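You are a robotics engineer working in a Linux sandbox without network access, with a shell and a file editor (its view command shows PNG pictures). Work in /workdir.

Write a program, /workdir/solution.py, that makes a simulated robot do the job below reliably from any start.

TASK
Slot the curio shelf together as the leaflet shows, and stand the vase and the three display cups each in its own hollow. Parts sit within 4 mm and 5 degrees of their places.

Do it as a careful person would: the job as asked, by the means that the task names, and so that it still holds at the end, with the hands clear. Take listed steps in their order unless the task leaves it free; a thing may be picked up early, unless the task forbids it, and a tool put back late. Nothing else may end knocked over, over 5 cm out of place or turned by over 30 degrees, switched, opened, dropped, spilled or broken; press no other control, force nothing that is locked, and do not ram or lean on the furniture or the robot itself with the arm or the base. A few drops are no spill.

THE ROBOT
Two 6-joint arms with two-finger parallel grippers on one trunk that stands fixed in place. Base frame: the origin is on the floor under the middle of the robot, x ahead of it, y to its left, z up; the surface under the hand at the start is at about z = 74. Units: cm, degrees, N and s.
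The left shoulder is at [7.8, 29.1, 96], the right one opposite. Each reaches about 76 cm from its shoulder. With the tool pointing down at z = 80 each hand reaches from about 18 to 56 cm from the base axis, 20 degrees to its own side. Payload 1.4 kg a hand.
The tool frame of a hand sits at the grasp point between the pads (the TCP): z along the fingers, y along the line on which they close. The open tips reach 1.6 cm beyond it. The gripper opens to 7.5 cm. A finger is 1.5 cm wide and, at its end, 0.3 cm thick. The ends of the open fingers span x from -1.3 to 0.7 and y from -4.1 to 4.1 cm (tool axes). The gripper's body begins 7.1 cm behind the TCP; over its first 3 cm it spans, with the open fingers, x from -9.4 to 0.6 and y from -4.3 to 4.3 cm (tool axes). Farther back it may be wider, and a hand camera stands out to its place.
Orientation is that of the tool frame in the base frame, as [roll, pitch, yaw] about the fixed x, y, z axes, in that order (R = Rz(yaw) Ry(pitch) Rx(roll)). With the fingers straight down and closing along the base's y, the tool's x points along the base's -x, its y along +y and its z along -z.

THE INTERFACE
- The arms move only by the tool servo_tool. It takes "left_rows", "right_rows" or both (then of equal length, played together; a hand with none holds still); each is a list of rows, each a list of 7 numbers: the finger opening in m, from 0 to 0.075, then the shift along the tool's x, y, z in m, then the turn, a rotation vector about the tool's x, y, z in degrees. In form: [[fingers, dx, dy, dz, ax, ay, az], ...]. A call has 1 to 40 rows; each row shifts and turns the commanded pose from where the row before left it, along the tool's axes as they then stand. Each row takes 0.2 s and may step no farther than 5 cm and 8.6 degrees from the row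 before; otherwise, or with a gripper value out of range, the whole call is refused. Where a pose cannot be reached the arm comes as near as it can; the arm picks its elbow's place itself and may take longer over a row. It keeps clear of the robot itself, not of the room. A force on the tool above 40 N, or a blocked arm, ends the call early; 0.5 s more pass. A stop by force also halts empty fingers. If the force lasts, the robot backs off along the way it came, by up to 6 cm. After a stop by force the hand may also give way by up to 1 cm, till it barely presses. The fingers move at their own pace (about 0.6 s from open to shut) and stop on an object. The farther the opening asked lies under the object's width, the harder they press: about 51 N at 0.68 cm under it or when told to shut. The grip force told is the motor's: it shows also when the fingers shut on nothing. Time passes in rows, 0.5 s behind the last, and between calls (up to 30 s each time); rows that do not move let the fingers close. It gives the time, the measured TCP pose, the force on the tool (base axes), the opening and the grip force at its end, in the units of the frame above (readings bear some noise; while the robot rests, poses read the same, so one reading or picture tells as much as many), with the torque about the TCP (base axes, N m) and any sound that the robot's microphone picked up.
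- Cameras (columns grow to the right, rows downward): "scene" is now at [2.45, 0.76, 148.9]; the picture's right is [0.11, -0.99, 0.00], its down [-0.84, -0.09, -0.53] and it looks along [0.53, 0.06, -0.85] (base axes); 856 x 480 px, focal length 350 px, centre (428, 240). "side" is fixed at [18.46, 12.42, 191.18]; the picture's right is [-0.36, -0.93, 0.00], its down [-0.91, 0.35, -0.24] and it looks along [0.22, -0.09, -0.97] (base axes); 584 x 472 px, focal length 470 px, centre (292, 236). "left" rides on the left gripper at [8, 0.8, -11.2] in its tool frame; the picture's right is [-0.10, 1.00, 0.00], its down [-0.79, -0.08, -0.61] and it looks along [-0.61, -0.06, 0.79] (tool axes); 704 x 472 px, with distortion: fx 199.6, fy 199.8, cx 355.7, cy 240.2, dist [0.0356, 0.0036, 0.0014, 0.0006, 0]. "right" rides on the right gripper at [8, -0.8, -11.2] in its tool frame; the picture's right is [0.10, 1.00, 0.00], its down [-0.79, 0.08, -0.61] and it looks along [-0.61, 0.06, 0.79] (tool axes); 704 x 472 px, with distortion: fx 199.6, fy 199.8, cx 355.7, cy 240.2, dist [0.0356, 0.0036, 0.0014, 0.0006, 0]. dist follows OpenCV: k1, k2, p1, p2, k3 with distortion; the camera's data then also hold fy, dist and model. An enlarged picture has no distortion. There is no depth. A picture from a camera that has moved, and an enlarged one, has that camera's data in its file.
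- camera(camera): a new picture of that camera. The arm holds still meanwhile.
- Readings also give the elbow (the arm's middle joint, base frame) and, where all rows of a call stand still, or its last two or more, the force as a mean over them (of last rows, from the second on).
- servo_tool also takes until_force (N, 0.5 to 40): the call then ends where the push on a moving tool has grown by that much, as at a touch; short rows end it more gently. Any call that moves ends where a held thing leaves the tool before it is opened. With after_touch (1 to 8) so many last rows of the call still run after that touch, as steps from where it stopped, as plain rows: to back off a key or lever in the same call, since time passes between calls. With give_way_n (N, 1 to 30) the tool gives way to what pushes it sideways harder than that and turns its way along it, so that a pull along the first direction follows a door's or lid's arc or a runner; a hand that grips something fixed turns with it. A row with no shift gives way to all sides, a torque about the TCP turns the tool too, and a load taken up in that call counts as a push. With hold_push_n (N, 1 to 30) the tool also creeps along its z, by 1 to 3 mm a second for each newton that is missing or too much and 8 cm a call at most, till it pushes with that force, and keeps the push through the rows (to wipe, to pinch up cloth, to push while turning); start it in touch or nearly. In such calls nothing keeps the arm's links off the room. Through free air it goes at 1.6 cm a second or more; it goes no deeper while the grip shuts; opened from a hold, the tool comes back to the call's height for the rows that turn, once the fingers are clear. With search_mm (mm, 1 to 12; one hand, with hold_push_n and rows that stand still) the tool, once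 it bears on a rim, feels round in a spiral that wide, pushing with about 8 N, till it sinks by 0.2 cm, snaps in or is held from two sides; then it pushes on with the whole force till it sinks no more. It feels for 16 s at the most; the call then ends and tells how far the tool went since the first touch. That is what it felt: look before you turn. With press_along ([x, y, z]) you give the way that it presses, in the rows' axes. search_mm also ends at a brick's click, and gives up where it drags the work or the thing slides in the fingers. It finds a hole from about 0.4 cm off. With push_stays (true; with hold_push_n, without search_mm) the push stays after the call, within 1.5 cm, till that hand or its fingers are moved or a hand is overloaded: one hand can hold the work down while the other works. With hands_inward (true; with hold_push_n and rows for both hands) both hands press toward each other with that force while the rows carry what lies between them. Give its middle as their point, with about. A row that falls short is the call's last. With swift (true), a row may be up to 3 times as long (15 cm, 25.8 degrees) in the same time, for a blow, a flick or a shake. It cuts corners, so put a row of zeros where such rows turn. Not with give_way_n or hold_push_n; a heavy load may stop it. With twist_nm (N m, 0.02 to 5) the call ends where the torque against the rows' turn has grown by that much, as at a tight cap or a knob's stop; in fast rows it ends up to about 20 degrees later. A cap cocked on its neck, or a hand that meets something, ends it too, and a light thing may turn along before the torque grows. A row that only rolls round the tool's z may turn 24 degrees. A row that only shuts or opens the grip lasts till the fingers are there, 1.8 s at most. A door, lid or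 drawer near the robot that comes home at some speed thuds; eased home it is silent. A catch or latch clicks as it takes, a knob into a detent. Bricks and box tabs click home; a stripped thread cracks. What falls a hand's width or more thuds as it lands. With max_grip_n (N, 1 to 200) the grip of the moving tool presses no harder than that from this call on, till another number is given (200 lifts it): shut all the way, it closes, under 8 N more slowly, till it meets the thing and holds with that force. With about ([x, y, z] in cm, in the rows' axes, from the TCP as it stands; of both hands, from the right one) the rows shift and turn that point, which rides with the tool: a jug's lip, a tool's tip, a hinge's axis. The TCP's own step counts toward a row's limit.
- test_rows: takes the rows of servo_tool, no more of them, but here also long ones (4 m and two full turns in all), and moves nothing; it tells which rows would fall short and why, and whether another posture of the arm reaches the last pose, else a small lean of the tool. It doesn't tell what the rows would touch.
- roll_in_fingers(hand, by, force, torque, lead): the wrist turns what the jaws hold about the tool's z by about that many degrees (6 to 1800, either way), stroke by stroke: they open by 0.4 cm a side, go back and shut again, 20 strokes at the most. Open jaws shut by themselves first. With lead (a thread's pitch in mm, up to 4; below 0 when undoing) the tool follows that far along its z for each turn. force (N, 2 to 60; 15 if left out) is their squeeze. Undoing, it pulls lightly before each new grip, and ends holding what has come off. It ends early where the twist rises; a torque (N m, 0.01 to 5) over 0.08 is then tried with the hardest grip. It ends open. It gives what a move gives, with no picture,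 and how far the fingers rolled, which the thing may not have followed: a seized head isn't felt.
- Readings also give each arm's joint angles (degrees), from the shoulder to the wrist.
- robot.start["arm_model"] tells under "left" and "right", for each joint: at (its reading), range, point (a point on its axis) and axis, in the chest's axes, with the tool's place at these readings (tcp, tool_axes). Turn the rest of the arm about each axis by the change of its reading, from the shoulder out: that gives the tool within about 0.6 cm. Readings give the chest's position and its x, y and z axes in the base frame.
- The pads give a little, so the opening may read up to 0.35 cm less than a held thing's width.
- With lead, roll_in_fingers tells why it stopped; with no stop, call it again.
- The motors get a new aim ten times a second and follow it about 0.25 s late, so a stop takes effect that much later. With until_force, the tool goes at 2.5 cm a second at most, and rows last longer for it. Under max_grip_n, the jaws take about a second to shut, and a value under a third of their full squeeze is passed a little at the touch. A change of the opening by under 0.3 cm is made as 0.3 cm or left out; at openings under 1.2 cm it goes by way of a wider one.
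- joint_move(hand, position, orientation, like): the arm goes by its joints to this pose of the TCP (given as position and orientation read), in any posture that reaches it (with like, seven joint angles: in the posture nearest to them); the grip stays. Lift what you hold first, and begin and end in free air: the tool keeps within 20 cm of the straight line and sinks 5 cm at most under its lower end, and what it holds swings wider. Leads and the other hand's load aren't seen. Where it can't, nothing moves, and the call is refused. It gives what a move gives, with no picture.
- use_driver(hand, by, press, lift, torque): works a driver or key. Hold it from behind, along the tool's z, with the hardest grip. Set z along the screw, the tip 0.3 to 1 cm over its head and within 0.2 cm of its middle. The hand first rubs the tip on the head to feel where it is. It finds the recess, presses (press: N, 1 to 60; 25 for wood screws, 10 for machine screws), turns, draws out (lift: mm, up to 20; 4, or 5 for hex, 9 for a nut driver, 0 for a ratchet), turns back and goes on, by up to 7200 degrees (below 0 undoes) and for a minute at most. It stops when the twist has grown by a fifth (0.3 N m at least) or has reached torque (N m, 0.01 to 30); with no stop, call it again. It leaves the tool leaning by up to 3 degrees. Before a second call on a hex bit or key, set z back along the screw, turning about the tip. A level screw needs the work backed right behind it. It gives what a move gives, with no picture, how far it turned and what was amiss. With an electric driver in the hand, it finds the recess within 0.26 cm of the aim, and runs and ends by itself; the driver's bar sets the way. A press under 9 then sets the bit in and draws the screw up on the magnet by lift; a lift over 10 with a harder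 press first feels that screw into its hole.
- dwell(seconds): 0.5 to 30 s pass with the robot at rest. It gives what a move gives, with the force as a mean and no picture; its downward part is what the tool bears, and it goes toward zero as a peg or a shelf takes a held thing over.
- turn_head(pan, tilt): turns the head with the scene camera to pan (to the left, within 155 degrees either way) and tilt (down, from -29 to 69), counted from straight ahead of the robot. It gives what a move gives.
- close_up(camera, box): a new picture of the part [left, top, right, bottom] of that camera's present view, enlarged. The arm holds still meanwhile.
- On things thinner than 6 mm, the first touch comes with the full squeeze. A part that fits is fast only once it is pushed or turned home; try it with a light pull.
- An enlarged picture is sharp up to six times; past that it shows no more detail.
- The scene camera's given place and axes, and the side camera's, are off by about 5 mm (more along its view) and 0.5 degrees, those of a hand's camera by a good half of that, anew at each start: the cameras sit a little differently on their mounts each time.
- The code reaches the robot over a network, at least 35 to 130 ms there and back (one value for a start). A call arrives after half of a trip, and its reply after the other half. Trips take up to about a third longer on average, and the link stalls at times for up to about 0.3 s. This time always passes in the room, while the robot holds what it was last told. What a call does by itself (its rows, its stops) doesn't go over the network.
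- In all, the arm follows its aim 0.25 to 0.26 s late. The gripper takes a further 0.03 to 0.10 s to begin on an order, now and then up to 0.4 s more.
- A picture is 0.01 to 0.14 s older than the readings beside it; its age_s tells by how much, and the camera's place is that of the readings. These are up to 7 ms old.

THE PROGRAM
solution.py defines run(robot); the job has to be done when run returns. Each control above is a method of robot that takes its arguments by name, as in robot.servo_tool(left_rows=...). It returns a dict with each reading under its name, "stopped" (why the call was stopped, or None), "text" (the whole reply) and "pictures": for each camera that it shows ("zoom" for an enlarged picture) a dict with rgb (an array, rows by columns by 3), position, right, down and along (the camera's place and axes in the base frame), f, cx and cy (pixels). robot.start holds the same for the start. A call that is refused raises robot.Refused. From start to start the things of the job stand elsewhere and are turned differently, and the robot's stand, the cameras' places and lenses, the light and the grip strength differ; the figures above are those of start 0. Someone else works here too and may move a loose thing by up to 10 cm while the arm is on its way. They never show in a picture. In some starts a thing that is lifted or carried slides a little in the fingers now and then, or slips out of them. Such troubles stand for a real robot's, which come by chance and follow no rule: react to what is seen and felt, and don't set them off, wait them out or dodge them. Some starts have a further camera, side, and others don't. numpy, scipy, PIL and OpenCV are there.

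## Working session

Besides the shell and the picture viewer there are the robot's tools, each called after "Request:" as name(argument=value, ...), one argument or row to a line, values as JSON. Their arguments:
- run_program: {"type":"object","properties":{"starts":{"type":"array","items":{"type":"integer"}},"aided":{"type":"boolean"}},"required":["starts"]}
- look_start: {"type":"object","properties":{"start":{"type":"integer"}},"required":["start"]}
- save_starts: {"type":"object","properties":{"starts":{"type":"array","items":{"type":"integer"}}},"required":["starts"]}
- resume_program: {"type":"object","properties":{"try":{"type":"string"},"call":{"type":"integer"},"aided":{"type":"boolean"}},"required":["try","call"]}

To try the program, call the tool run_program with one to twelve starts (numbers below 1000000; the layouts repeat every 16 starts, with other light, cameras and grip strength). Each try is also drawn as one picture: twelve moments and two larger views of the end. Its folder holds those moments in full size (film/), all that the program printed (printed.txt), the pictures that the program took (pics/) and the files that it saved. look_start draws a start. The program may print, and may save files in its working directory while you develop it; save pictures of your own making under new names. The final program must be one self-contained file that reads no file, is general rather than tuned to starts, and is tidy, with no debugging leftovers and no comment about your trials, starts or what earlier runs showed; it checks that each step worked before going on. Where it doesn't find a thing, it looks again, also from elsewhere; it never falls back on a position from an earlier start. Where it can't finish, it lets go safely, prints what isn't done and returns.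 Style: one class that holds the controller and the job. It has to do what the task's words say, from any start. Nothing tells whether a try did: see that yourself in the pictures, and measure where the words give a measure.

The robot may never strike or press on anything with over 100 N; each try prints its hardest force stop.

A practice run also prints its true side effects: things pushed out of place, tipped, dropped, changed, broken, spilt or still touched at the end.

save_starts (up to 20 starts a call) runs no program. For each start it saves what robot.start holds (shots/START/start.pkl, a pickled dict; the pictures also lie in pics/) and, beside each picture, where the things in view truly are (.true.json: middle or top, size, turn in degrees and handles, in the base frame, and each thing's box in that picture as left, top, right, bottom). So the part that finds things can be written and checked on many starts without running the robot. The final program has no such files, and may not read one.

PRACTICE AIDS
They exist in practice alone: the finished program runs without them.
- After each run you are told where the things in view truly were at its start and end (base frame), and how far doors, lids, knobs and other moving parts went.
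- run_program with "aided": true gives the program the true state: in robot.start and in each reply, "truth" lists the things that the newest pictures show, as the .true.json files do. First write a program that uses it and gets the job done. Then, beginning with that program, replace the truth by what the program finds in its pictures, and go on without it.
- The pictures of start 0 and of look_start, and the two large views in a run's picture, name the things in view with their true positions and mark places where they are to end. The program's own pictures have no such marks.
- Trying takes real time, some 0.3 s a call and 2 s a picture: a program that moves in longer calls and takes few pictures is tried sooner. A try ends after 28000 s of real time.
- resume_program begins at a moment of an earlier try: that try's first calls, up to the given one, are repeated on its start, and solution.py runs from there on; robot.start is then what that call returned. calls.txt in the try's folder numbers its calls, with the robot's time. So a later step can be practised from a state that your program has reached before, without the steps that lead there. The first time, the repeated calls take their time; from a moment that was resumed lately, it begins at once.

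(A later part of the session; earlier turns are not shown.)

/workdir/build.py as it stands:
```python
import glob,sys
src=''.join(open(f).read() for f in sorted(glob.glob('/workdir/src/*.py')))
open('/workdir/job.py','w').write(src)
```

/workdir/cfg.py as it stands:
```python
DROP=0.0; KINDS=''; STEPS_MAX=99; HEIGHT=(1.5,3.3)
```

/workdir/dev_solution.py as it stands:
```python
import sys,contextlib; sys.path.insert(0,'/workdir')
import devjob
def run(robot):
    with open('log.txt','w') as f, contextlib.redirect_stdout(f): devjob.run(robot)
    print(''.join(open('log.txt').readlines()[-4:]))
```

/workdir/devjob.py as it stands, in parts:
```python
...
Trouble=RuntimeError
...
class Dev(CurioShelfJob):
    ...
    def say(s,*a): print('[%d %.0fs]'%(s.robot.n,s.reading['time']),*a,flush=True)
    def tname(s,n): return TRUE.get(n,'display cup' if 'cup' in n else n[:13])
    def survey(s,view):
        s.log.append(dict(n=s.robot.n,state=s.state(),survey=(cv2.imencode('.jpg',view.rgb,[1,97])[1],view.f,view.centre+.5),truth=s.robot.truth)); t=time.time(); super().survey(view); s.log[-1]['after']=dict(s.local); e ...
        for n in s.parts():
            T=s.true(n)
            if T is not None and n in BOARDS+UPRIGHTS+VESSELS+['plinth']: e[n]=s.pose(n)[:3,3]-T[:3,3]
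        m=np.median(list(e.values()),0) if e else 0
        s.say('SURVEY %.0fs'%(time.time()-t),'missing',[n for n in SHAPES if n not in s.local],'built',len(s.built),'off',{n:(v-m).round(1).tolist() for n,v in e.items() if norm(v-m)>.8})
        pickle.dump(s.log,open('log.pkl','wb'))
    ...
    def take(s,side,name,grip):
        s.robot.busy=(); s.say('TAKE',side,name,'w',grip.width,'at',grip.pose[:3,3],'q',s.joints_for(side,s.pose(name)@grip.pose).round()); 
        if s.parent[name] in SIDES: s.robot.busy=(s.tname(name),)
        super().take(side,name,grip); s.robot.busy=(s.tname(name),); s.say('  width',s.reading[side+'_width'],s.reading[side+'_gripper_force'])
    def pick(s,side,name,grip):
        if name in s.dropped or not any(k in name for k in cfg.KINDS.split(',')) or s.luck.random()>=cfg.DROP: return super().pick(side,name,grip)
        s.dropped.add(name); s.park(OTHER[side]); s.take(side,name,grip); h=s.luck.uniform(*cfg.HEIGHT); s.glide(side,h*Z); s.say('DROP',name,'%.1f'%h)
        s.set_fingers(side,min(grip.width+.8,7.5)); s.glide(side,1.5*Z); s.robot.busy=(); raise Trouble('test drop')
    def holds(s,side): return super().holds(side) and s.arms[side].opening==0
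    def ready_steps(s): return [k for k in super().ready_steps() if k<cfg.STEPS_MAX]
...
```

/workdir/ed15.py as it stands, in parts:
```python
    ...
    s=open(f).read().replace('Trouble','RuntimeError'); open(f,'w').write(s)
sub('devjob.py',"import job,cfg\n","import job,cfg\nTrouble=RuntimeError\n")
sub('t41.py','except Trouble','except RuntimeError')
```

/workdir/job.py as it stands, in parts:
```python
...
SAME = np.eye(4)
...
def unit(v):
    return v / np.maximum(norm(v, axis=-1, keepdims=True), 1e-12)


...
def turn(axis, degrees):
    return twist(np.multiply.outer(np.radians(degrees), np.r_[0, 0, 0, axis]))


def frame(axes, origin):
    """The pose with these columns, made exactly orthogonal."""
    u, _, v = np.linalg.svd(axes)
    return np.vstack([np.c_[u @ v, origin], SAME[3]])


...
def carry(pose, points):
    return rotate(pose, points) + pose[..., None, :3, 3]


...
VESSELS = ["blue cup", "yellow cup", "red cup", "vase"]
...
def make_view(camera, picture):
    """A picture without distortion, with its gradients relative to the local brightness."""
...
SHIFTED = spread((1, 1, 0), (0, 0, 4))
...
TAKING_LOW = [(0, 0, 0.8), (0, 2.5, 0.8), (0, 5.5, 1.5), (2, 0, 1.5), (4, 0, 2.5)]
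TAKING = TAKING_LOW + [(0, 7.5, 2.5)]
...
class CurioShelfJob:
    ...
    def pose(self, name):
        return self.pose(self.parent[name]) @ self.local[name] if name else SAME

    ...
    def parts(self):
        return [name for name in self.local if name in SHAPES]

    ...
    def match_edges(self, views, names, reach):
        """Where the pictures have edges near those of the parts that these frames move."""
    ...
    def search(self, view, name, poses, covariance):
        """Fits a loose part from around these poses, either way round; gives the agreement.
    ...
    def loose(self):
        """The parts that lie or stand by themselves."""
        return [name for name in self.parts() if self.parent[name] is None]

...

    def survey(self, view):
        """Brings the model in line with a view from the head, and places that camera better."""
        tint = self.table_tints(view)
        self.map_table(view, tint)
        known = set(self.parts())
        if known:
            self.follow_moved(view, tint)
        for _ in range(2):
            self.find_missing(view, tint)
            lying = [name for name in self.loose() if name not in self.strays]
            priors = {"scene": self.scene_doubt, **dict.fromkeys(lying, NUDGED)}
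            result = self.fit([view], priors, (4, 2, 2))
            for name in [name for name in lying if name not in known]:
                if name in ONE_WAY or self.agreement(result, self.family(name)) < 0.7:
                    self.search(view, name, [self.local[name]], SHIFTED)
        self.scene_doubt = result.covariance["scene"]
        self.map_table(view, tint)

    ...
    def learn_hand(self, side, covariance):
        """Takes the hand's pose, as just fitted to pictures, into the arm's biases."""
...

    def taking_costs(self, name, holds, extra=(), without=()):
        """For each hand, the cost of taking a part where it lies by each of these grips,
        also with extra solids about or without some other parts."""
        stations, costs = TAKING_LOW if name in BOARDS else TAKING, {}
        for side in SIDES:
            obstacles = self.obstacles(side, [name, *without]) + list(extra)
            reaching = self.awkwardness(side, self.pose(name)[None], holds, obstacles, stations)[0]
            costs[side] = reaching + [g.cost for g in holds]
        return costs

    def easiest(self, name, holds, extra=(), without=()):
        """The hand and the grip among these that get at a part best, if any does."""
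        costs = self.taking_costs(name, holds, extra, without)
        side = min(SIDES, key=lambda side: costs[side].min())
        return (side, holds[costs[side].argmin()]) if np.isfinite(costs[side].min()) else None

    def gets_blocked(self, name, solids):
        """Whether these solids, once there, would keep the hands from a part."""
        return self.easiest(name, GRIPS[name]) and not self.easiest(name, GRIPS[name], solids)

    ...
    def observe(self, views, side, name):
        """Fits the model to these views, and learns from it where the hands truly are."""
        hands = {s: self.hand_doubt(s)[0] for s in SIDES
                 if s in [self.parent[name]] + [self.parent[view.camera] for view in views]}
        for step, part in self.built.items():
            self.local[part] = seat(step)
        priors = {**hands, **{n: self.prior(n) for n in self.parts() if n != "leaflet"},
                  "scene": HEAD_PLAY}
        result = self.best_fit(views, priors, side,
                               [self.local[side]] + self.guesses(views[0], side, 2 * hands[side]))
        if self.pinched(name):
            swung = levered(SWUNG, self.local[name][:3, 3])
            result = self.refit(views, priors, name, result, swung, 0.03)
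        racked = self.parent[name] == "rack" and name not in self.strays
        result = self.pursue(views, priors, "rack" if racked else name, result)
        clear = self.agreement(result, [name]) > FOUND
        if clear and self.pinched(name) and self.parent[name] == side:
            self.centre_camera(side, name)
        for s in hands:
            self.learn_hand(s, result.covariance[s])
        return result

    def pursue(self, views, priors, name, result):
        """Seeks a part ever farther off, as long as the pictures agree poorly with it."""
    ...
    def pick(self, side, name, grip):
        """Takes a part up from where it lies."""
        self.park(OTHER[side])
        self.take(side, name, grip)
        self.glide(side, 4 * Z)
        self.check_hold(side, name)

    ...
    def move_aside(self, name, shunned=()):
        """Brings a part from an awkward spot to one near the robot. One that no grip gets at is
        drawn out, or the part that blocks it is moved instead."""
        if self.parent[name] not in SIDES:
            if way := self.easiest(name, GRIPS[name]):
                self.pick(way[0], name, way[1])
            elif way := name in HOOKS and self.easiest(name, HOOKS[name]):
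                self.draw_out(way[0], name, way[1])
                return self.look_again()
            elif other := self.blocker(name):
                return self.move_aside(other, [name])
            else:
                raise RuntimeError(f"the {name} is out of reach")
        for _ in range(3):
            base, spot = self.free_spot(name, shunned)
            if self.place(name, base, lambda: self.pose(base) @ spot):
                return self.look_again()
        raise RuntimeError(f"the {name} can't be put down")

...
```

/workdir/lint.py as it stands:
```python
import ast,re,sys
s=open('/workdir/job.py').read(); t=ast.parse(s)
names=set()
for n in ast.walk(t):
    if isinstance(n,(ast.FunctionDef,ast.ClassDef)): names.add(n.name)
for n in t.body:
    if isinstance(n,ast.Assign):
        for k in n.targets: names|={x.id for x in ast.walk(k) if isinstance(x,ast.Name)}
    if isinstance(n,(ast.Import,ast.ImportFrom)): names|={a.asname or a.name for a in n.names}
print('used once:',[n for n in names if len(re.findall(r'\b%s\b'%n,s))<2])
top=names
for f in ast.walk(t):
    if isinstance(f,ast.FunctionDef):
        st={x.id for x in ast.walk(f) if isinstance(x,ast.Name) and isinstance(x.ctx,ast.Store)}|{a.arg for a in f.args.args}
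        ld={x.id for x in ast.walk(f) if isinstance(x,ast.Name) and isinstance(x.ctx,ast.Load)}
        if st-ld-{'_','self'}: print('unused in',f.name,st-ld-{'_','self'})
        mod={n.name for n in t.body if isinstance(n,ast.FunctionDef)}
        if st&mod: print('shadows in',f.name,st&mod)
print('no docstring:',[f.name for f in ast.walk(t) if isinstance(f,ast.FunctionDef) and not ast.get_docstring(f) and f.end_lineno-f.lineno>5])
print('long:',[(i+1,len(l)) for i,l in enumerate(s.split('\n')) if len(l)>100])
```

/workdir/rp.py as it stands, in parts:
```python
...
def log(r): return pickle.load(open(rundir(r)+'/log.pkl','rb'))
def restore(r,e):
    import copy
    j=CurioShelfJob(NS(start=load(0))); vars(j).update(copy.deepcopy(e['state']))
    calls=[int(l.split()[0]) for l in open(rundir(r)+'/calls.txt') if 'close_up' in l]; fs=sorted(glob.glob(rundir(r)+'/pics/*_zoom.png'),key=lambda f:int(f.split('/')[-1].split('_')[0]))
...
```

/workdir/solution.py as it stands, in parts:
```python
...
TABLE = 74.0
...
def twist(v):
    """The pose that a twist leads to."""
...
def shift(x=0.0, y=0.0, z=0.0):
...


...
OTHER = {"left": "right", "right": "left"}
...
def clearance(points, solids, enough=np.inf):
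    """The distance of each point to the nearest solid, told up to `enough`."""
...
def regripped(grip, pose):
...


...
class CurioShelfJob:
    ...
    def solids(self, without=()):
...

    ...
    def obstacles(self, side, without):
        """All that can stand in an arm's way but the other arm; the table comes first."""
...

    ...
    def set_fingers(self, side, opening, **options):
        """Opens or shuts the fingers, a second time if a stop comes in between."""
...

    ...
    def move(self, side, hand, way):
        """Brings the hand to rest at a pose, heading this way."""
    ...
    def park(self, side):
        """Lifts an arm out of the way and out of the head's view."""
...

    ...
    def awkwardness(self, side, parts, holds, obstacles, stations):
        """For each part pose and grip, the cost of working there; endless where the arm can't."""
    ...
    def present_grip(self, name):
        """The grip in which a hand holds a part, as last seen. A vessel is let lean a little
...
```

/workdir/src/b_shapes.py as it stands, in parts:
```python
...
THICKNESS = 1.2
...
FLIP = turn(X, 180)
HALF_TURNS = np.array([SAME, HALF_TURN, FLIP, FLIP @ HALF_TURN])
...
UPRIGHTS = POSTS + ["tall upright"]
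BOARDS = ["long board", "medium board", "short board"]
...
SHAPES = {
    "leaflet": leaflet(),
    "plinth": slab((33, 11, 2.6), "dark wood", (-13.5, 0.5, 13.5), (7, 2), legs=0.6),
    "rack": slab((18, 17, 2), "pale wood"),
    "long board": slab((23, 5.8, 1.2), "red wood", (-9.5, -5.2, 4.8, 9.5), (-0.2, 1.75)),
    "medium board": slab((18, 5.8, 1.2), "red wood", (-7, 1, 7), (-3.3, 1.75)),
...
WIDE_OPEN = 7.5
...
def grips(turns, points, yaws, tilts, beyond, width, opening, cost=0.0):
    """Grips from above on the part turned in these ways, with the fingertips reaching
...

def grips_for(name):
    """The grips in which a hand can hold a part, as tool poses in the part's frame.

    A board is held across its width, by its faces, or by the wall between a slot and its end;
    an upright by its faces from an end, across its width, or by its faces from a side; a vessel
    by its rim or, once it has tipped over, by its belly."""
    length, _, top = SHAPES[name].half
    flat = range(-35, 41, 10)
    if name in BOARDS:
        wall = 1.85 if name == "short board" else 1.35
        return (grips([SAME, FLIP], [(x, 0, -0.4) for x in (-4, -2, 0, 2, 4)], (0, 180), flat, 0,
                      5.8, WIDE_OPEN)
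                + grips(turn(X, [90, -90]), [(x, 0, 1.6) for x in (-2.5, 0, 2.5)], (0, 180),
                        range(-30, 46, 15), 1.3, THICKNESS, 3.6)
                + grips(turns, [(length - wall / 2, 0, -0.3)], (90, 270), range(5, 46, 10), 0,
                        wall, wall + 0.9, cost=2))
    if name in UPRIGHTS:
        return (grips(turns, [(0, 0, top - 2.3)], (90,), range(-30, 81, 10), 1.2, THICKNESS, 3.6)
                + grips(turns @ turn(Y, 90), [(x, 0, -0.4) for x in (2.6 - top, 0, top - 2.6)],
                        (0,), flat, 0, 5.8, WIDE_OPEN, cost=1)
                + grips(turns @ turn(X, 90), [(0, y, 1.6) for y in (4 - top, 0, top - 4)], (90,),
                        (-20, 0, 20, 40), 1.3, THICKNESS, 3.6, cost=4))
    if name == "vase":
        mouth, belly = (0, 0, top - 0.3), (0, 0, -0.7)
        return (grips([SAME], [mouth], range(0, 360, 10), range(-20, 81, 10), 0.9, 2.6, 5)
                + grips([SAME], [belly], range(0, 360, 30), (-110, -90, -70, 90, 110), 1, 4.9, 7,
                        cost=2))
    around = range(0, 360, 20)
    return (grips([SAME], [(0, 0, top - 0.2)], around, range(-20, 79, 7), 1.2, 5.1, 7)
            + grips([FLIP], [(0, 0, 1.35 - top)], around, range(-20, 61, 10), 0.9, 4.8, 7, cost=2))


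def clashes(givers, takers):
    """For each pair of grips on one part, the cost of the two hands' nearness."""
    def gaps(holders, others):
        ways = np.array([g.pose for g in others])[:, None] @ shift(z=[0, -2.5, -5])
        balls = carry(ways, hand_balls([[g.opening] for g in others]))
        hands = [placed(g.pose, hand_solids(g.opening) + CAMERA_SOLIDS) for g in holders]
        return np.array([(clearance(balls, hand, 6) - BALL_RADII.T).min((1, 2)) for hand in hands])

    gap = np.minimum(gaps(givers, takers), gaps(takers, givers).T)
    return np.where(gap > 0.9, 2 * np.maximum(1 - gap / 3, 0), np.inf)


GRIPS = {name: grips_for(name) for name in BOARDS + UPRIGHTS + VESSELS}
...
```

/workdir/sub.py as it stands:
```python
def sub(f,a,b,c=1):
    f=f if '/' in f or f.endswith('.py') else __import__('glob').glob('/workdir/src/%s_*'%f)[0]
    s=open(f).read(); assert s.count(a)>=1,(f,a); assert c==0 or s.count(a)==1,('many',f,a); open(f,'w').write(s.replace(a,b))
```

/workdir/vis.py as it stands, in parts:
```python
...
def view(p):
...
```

```bash
cd /workdir && cat > ed18.py <<'E'
from sub import sub
import re
s=open('src/b_shapes.py').read(); a=s.index('def grips_for'); b=s.index('def clashes')
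s=s[:a]+'''def grips_for(name):
    """The grips in which a hand can hold a part, as tool poses in the part's frame.

    A board is held across its width, by its faces, or by the wall between a slot and its end;
    an upright by its faces from an end, across its width, or by its faces from a side; a vessel
    by its rim or, once it has tipped over, by its belly."""
    length, _, top = SHAPES[name].half
    flat, around = range(-35, 41, 10), range(0, 360, 20)
    if name in BOARDS:
        wall = 1.85 if name == "short board" else 1.35
        return (grips([SAME, FLIP], [(x, 0, -0.4) for x in (-4, -2, 0, 2, 4)], (0, 180), flat, 0,
                      5.8, WIDE_OPEN)
                + grips(turn(X, [90, -90]), [(x, 0, 1.6) for x in (-2.5, 0, 2.5)], (0, 180),
                        range(-30, 46, 15), 1.3, THICKNESS, 3.6)
                + grips(HALF_TURNS, [(length - wall / 2, 0, -0.3)], (90, 270), range(5, 46, 10),
                        0, wall, wall + 0.9, cost=2))
    if name in UPRIGHTS:
        return (grips(HALF_TURNS, [(0, 0, top - 2.3)], (90,), range(-30, 81, 10), 1.2,
                      THICKNESS, 3.6)
                + grips(HALF_TURNS @ turn(Y, 90), [(x, 0, -0.4) for x in (2.6 - top, 0, top - 2.6)],
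                        (0,), flat, 0, 5.8, WIDE_OPEN, cost=1)
                + grips(HALF_TURNS @ turn(X, 90), [(0, y, 1.6) for y in (4 - top, 0, top - 4)],
                        (90,), (-20, 0, 20, 40), 1.3, THICKNESS, 3.6, cost=4))
    if name == "vase":
        mouth, belly = (0, 0, top - 0.3), (0, 0, -0.7)
        return (grips([SAME], [mouth], range(0, 360, 10), range(-20, 81, 10), 0.9, 2.6, 5)
                + grips([SAME], [belly], range(0, 360, 30), (-110, -90, -70, 90, 110), 1, 4.9, 7,
                        cost=2))
    return (grips([SAME], [(0, 0, top - 0.2)], around, range(-20, 79, 7), 1.2, 5.1, 7)
            + grips([FLIP], [(0, 0, 1.35 - top)], around, range(-20, 61, 10), 0.9, 4.8, 7, cost=2))


'''+s[b:]
open('src/b_shapes.py','w').write(s)
sub('e','''    def survey(self, view):''','''    def turn_over(self, view, name):
        """Turns a board over in the model if a view shows its hollow where the model has none,
        or none where the model has it; tells whether it did."""
        pose, (x, radius) = self.local[name], SHAPES[name].hollow
        rise = unit(carry(inv(self.pose(name)), self.pose(view.camera)[:3, 3]))[0, 2]
        self.local[name] = pose if rise > 0 else pose @ FLIP
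        met = [weight.max() > 0.15
               for _, part, points, *_, weights in self.match_edges([view], [name], 2)
               for point, weight in zip(points, weights)
               if part == name and np.isclose(norm(point[:2] - [x, 0]), radius)]
        clear = abs(rise) > 0.25 and len(met) >= 15
        wrong = clear and (np.mean(met) < 0.3 if rise > 0 else np.mean(met) > 0.6)
        self.local[name] = pose @ FLIP if wrong else pose
        return wrong

    def survey(self, view):''')
sub('e','''        self.scene_doubt = result.covariance["scene"]
''','''        for name in set(BOARDS) & set(self.loose()):
            self.turn_over(view, name)
        self.scene_doubt = result.covariance["scene"]
''')
sub('h','''            self.learn_hand(s, result.covariance[s])
''','''            self.learn_hand(s, result.covariance[s])
        if clear and name in BOARDS and any(self.turn_over(view, name) for view in views):
            raise RuntimeError(f"the {name} is the other way up")
''')
sub('g','''    def taking_costs(self, name, holds, extra=(), without=()):
        """For each hand, the cost of taking a part where it lies by each of these grips,
        also with extra solids about or without some other parts."""
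        stations, costs = TAKING_LOW if name in BOARDS else TAKING, {}
''','''    def taking_costs(self, name, holds, extra=(), without=(), stretch=0):
        """For each hand, the cost of taking a part where it lies by each of these grips; also
        with extra solids about, without some other parts, or with so much more reach."""
        stations, costs = np.add(TAKING_LOW if name in BOARDS else TAKING, stretch * Z), {}
''')
sub('g','''    def easiest(self, name, holds, extra=(), without=()):''','''    def easiest(self, name, holds, **changes):''')
sub('g','self.taking_costs(name, holds, extra, without)','self.taking_costs(name, holds, **changes)')
sub('g','''        return self.easiest(name, GRIPS[name]) and not self.easiest(name, GRIPS[name], solids)''','''        return self.easiest(name, GRIPS[name]) and not self.easiest(name, GRIPS[name], extra=solids)''')
sub('h','''        """Brings a part from an awkward spot to one near the robot. One that no grip gets at is
        drawn out, or the part that blocks it is moved instead."""''','''        """Brings a part from an awkward spot to one near the robot. If no grip gets at it, it is
        drawn out, or the part that blocks it is moved instead, or an arm stretches for it."""''')
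sub('h','''                return self.move_aside(other, [name])
''','''                return self.move_aside(other, [name])
            elif way := self.easiest(name, GRIPS[name], stretch=1.2):
                self.pick(way[0], name, way[1])
''')
E
python ed18.py; python build.py; python lint.py; OMP_NUM_THREADS=1 timeout 500 python dry.py -v 1 4 9 11 12 14 | sed 's/cpu [0-9]*s//' | diff - base_dry.txt | cut -c1-200 | head -20; cat seq.py | head -30
```

```text
used once: ['__init__']
no docstring: ['__init__', 'cost']
long: []
"""sequential replay of held-part looks with gauge-corrected truth errors: python seq.py [-v] RUN.."""
from rp import *
import devjob,time,os
from multiprocessing import Pool
def tname(n): return devjob.TRUE.get(n,'display cup' if 'cup' in n else n[:13])
def true(j,truth,n,G=SAME):
    c=[t for t in truth if t['name']==tname(n)]
    return min(c,key=lambda t:norm(t['centre']-carry(G,j.pose(n)[None,:3,3])[0])) if c else None
def gauge(j,truth):
    P=[(j.pose(n)[:3,3],np.array(t['centre'])) for n in j.parts() if j.parent[n] not in SIDES and (t:=true(j,truth,n)) and n not in('leaflet','rack')]
    P=np.array([p for p in P if norm(p[0]-p[1])<2.5]); a,b=P[:,0],P[:,1]; w=np.ones(len(a))
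    for _ in range(4):
        ma,mb=w@a/w.sum(),w@b/w.sum(); A,B=a-ma,b-mb; th=np.arctan2(w@(A[:,0]*B[:,1]-A[:,1]*B[:,0]),w@(A[:,0]*B[:,0]+A[:,1]*B[:,1]))
        G=shift(*mb)@turn(Z,th/DEGREE)@shift(*-ma); w=1/(1+(norm(carry(G,a)-b,axis=1)/.15)**2)
    return G
def one(r):
    out=[]; mine=None; G=SAME; prev=None; lines=[]; centre={}
    for e in log(r):
        if 'survey' in e:
            j,_=restore(r,e); j.local=e['after']; j.parent={n:j.parent.get(n) for n in j.local}
            if len(j.parts())>10 and e['state']['built'] and 'plinth' in j.local:
                try: G=gauge(j,e['truth'])
                except Exception: pass
            elif not e['state']['built']:
                for n in UPRIGHTS: j.parent[n]=e['state']['parent'].get(n,'rack')
                G=gauge(j,e['truth'])
        if 'pics' not in e: continue
        side,name=e['args'][:2]
        if e['state']['parent'][name]!=side or not KIND(name): prev=None; continue
        j,views=restore(r,e); old=j.local[name]
```

```bash
cd /workdir && python - <<'E'
from sub import sub
sub('e','''        for name in set(BOARDS) & set(self.loose()):
            self.turn_over(view, name)
''','''        for name in self.loose():
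            if name in BOARDS:
                self.turn_over(view, name)
''')
E
python build.py; cat > t47.py <<'E'
"""replay first surveys: any flips? cup margins"""
from rp import *
import time
def view_of(e):
    jp,f,c=e['survey']; return make_view('scene',dict(rgb=cv2.imdecode(jp,1),f=f,cx=c[0],cy=c[1]))
if __name__=='__main__':
  for r in sys.argv[1:]:
    e=[e for e in log(r) if 'survey' in e][0]; j,_=restore(r,e); v=view_of(e); t=time.time(); j.survey(v); out=''
    for n in BOARDS+VESSELS:
        if n not in j.local: out+=' MISSING '+n
        elif j.pose(n)[2,2]<.9: out+=' FLIPPED '+n
    dt=time.time()-t
    for n in VESSELS[:3]:
        if n in j.local:
            p=j.local[n]; a=j.search(v,n,[p],SHIFTED); b=j.search(v,n,[p@FLIP],SHIFTED); j.local[n]=p; out+=' %.2f/%.2f'%(a,b)
    print(r,'%.0fs'%dt,out,flush=True)
E
ls -d runs/031_* runs/030_* runs/026_* runs/024_* | sed 's/runs.//' | NOBUILD=1 OMP_NUM_THREADS=1 timeout 560 xargs -P 2 -n 4 python t47.py | cut -c5-
```

```text
start80 8s  0.83/0.60 0.75/0.49 0.86/0.60
start64 8s  0.85/0.60 0.78/0.37 0.84/0.56
start81 9s  0.86/0.60 0.85/0.50 0.72/0.55
start67 10s  0.73/0.53 0.82/0.51 0.81/0.58
start82 9s  0.86/0.65 0.74/0.29 0.79/0.58
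start71 10s  0.82/0.54 0.85/0.58 0.74/0.47
start83 8s  0.82/0.59 0.84/0.53 0.84/0.61
start74 9s  0.81/0.67 0.73/0.53 0.79/0.51
start84 10s  0.86/0.55 0.80/0.52 0.81/0.55
start101 9s  0.81/0.52 0.82/0.52 0.84/0.57
start85 11s  0.83/0.52 0.82/0.52 0.79/0.59
start102 9s  0.85/0.63 0.82/0.48 0.68/0.59
start86 9s  0.84/0.46 0.84/0.51 0.75/0.54
start103 9s  0.83/0.61 0.86/0.57 0.81/0.53
start88 9s  0.86/0.55 0.81/0.50 0.82/0.62
start105 9s  0.79/0.55 0.73/0.42 0.71/0.47
start107 9s  0.81/0.54 0.88/0.50 0.84/0.56
start100 10s  0.87/0.63 0.82/0.52 0.85/0.56
start96 9s  0.79/0.53 0.76/0.48 0.82/0.57
start105 9s  0.79/0.50 0.70/0.43 0.73/0.51
start97 9s  0.86/0.65 0.85/0.50 0.80/0.52
start106 8s  0.84/0.61 0.73/0.51 0.80/0.59
start98 8s  0.85/0.62 0.83/0.50 0.80/0.58
start109 8s  0.74/0.60 0.77/0.41 0.82/0.54
start110 9s  0.87/0.47 0.85/0.52 0.81/0.53
start112 9s  0.79/0.58 0.75/0.46 0.84/0.58
start111 9s  0.76/0.54 0.85/0.55 0.86/0.57
start113 9s  0.85/0.65 0.86/0.50 0.78/0.54
start97 10s  0.86/0.67 0.84/0.55 0.79/0.50
start114 10s  0.80/0.58 0.76/0.48 0.79/0.55
start98 9s  0.86/0.59 0.81/0.51 0.78/0.52
start115 11s  0.80/0.59 0.83/0.52 0.84/0.61
start117 9s  0.82/0.54 0.83/0.56 0.80/0.56
start124 10s  0.81/0.61 0.84/0.50 0.84/0.57
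start118 8s  0.82/0.66 0.84/0.50 0.76/0.57
start125 8s  0.75/0.52 0.76/0.39 0.78/0.54
start120 8s  0.87/0.55 0.86/0.60 0.77/0.65
start126 8s  0.84/0.52 0.84/0.46 0.80/0.62
start122 8s  0.85/0.53 0.77/0.49 0.80/0.52
start127 8s  0.79/0.55 0.85/0.57 0.87/0.60
```

```bash
cd /workdir && python - <<'E'
from sub import sub
sub('devjob.py','''        s.dropped.add(name); s.park(OTHER[side]); s.take(side,name,grip); h=''','''        if getattr(cfg,'TOSS',0): return s.toss(side,name,grip)
        s.dropped.add(name); s.park(OTHER[side]); s.take(side,name,grip); h=''')
sub('devjob.py','''    def holds(s,side)''','''    def toss(s,side,name,grip):
        s.dropped.add(name); super().pick(side,name,grip); N=6000; g=s.present_grip(name); g=regripped(g,inv(s.local[name]))
        R=Rotation.random(N,random_state=int(s.luck.integers(1e6))).as_rotvec(); lo,hi=cfg.HEIGHT if name in BOARDS else cfg.CUP_HEIGHT
        P=twist(np.c_[s.luck.uniform((32,-12,0),(44,36,0),(N,3)),R]); P=shift(z=TABLE+s.luck.uniform(lo,hi)-carry(P,SHAPES[name].cloud)[...,2].min(1))@P
        H=P@g.pose; ok=(H[:,2,2]<.35)&(np.abs(H[:,2,1])<.6); P=P[ok]
        c=s.awkwardness(side,P,[g],s.obstacles(side,[name]),[(0,0,0),(0,5,0)])[:,0]+cfg.TOSS*6*P[:,2,2]+s.luck.uniform(0,2,len(P))
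        gap=clearance(carry(P,SHAPES[name].cloud)*[1,1,0]+Z*(TABLE+1),s.solids([name]),6).min(1); c+=2*(6-gap) if name in VESSELS else (6-gap)/2
        H=P[c.argmin()]@g.pose; s.move(side,H,H[:3,2]); s.say('TOSS',name,s.pose(name)[:3,3],'up %.2f'%s.pose(name)[2,2])
        s.set_fingers(side,7.5 if grip.width>2 else grip.opening); s.robot.busy=(); raise Trouble('test drop')
    def turn_over(s,view,name):
        r=super().turn_over(view,name)
        if r: s.say('TURNED OVER',name,view.camera,'up %.2f'%s.pose(name)[2,2])
        return r
    def holds(s,side)''')
sub('devjob.py',''''off',{n:''',''''strays',{n:(s.pose(n)[:3,3].round(1).tolist(),round(float(s.pose(n)[2,2]),2),[(t['centre'],t.get('tilt')) for t in s.robot.truth if t['name']==s.tname(n) and norm(t['centre']-s.pose(n)[:3,3])<6]) for n in s.strays if n in s.local},'off',{n:''')
E
echo "DROP=0.7; TOSS=1; KINDS='board,cup'; STEPS_MAX=99; HEIGHT=(6,20); CUP_HEIGHT=(4,12)" > cfg.py; cat ev2.py; cat dry.py | head -30; cp dev_solution.py solution.py
```

```text
"""only unusual events: python ev2.py RUN"""
import sys,glob,re
for d in sorted(glob.glob('/workdir/runs/%s*'%sys.argv[1])):
    n=0; out=[]; last=''; prev=None
    for l in open(d+'/log.txt'):
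        m=re.match(r'\[(\d+) ',l); n=int(m[1]) if m else n
        if re.search(r'look |watch |miss \d|press 3 |width|placed real|END',l): continue
        l=re.sub(r'^\[(\d+) \d+s\]','',l.strip()); l=re.sub(r' +',' ',l).strip(); l=l.replace('short upright ','u').replace(' on plinth','').replace('. ',' ').replace('[ ','[').replace("'",'')
        if l.startswith(('TAKE','HANDOVER')) or l.startswith('PLACE') and ' on ' not in l:
            last=re.sub(r' (w|\[).*','',l).replace('TAKE ','T').replace('PLACE ','P').replace('left','L').replace('right','R'); continue
        if 'test drop' in l: continue
        l=l.replace('Setback: the ','!').replace(' nearest known ',' was ').replace('tall upright','tall').replace('DROP ','D ')
        l=re.sub(r'\*\* call \d+ ','*',l)
        if re.match(r'S built \d+$',l): continue
        l=re.sub(r'SURVEY \d+s','S',l).replace(' missing []','').replace(' off {}','')
        if re.fullmatch(r'S built \d+',l):
            b=int(l.split()[-1]); ok=b==(globals().get('pb',-1))+1 or b==0; pb=b
            continue
        l=re.sub(r' real \d+s robot \d+s','',l)
        if l==prev: continue
        prev=l; out.append('%d%s %s'%(n,'(%s)'%last if last else '',l[:230])); last=''
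    print('==',d.split('start')[-1],'; '.join(out))
"""offline dry run with ideal arms and no vision: python dry.py [-v] [-m module.Class] L.."""
import sys,time,pickle,io,contextlib,traceback,importlib
exec(open('/workdir/build.py').read())
from job import *; import job; from lib0 import load; from types import SimpleNamespace as NS
from multiprocessing import Pool
np.set_printoptions(precision=1,suppress=True,linewidth=200)
class Fake:
    class Refused(Exception): pass
    def __init__(s,L):
        s.start=load(L); s.r={k:v for k,v in s.start.items() if k!='pictures'}; s.chest=shift(*s.r['chest position']); s.n=0; s.truth=[]; s.pics=[]; s.real=0; s.busy=(); s.worst={}; s.rows=0
        s.T={a:arm_frames(g,np.delete(s.r[a+'_joint angles'],2))[-1] for a,g in SIDES.items()}
    def servo_tool(s,**k):
        s.n+=1; j=s.j; assert s.n<700
        for a,g in SIDES.items():
            rows=k.get(a+'_rows')
            if rows is None: continue
            assert 1<=len(rows)<=40; Q=[]
            for r in np.array(rows):
                assert norm(r[1:4])<=.05 and norm(r[4:])<=8.6 and 0<=r[0]<=.075,r
                s.T[a]=s.T[a]@twist(np.r_[r[1:4]*100,r[4:]*DEGREE]); q,sp=arm_joints(g,s.T[a],0); Q.append(q); assert sp>-.01
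            q=Q[-1]-FRICTION*j.arms[a].way; s.rows+=len(rows)
            s.r[a+'_joint angles']=np.insert(q,2,0); s.r[a+'_width']=r[0]*100 or j.arms[a].grip.width
            T=s.chest@s.T[a]; s.r[a+'_position']=T[:3,3].tolist(); s.r[a+'_orientation']=Rotation.from_matrix(T[:3,:3]).as_euler('xyz',degrees=True).tolist()
            if len(rows)>14 and not any(f.name in('press','lift_off') for f in traceback.extract_stack()):
                Q=np.array(Q); own=j.family(a); gap=(clearance(j.arm_balls(a,Q,s.r[a+'_width']),j.obstacles(a,own+[j.focus]),5)-ARM_RADII)
                if gap.min()<s.worst.get('gap',(9,))[0]: s.worst['gap']=(round(gap.min(),1),s.n,int(gap.min(0).argmin()),j.focus,'%d/%d'%(gap.min(1).argmin(),len(rows)),j.arm_balls(a,Q,s.r[a+'_width']).reshape(-1,3)[gap.argmin()].round(1).tolist(),[f.name for f in traceback.extract_stack()[-6:-3]])
                if own:
                    gap=clearance(carry(arm_frames(g,Q)[:-12,-1]@j.local[own[0]],SHAPES[own[0]].cloud)+s.chest[:3,3],j.obstacles(a,own),5)
                    if gap.min()<s.worst.get('cargo',(9,))[0]: s.worst['cargo']=(round(gap.min(),1),s.n,own[0],'%d/%d'%(gap.min(1).argmin(),len(rows)),[f.name for f in traceback.extract_stack()[-6:-3]])
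        s.r.update(stopped=None,text='',time=s.rows*.2+s.n*.6); return dict(s.r)
```

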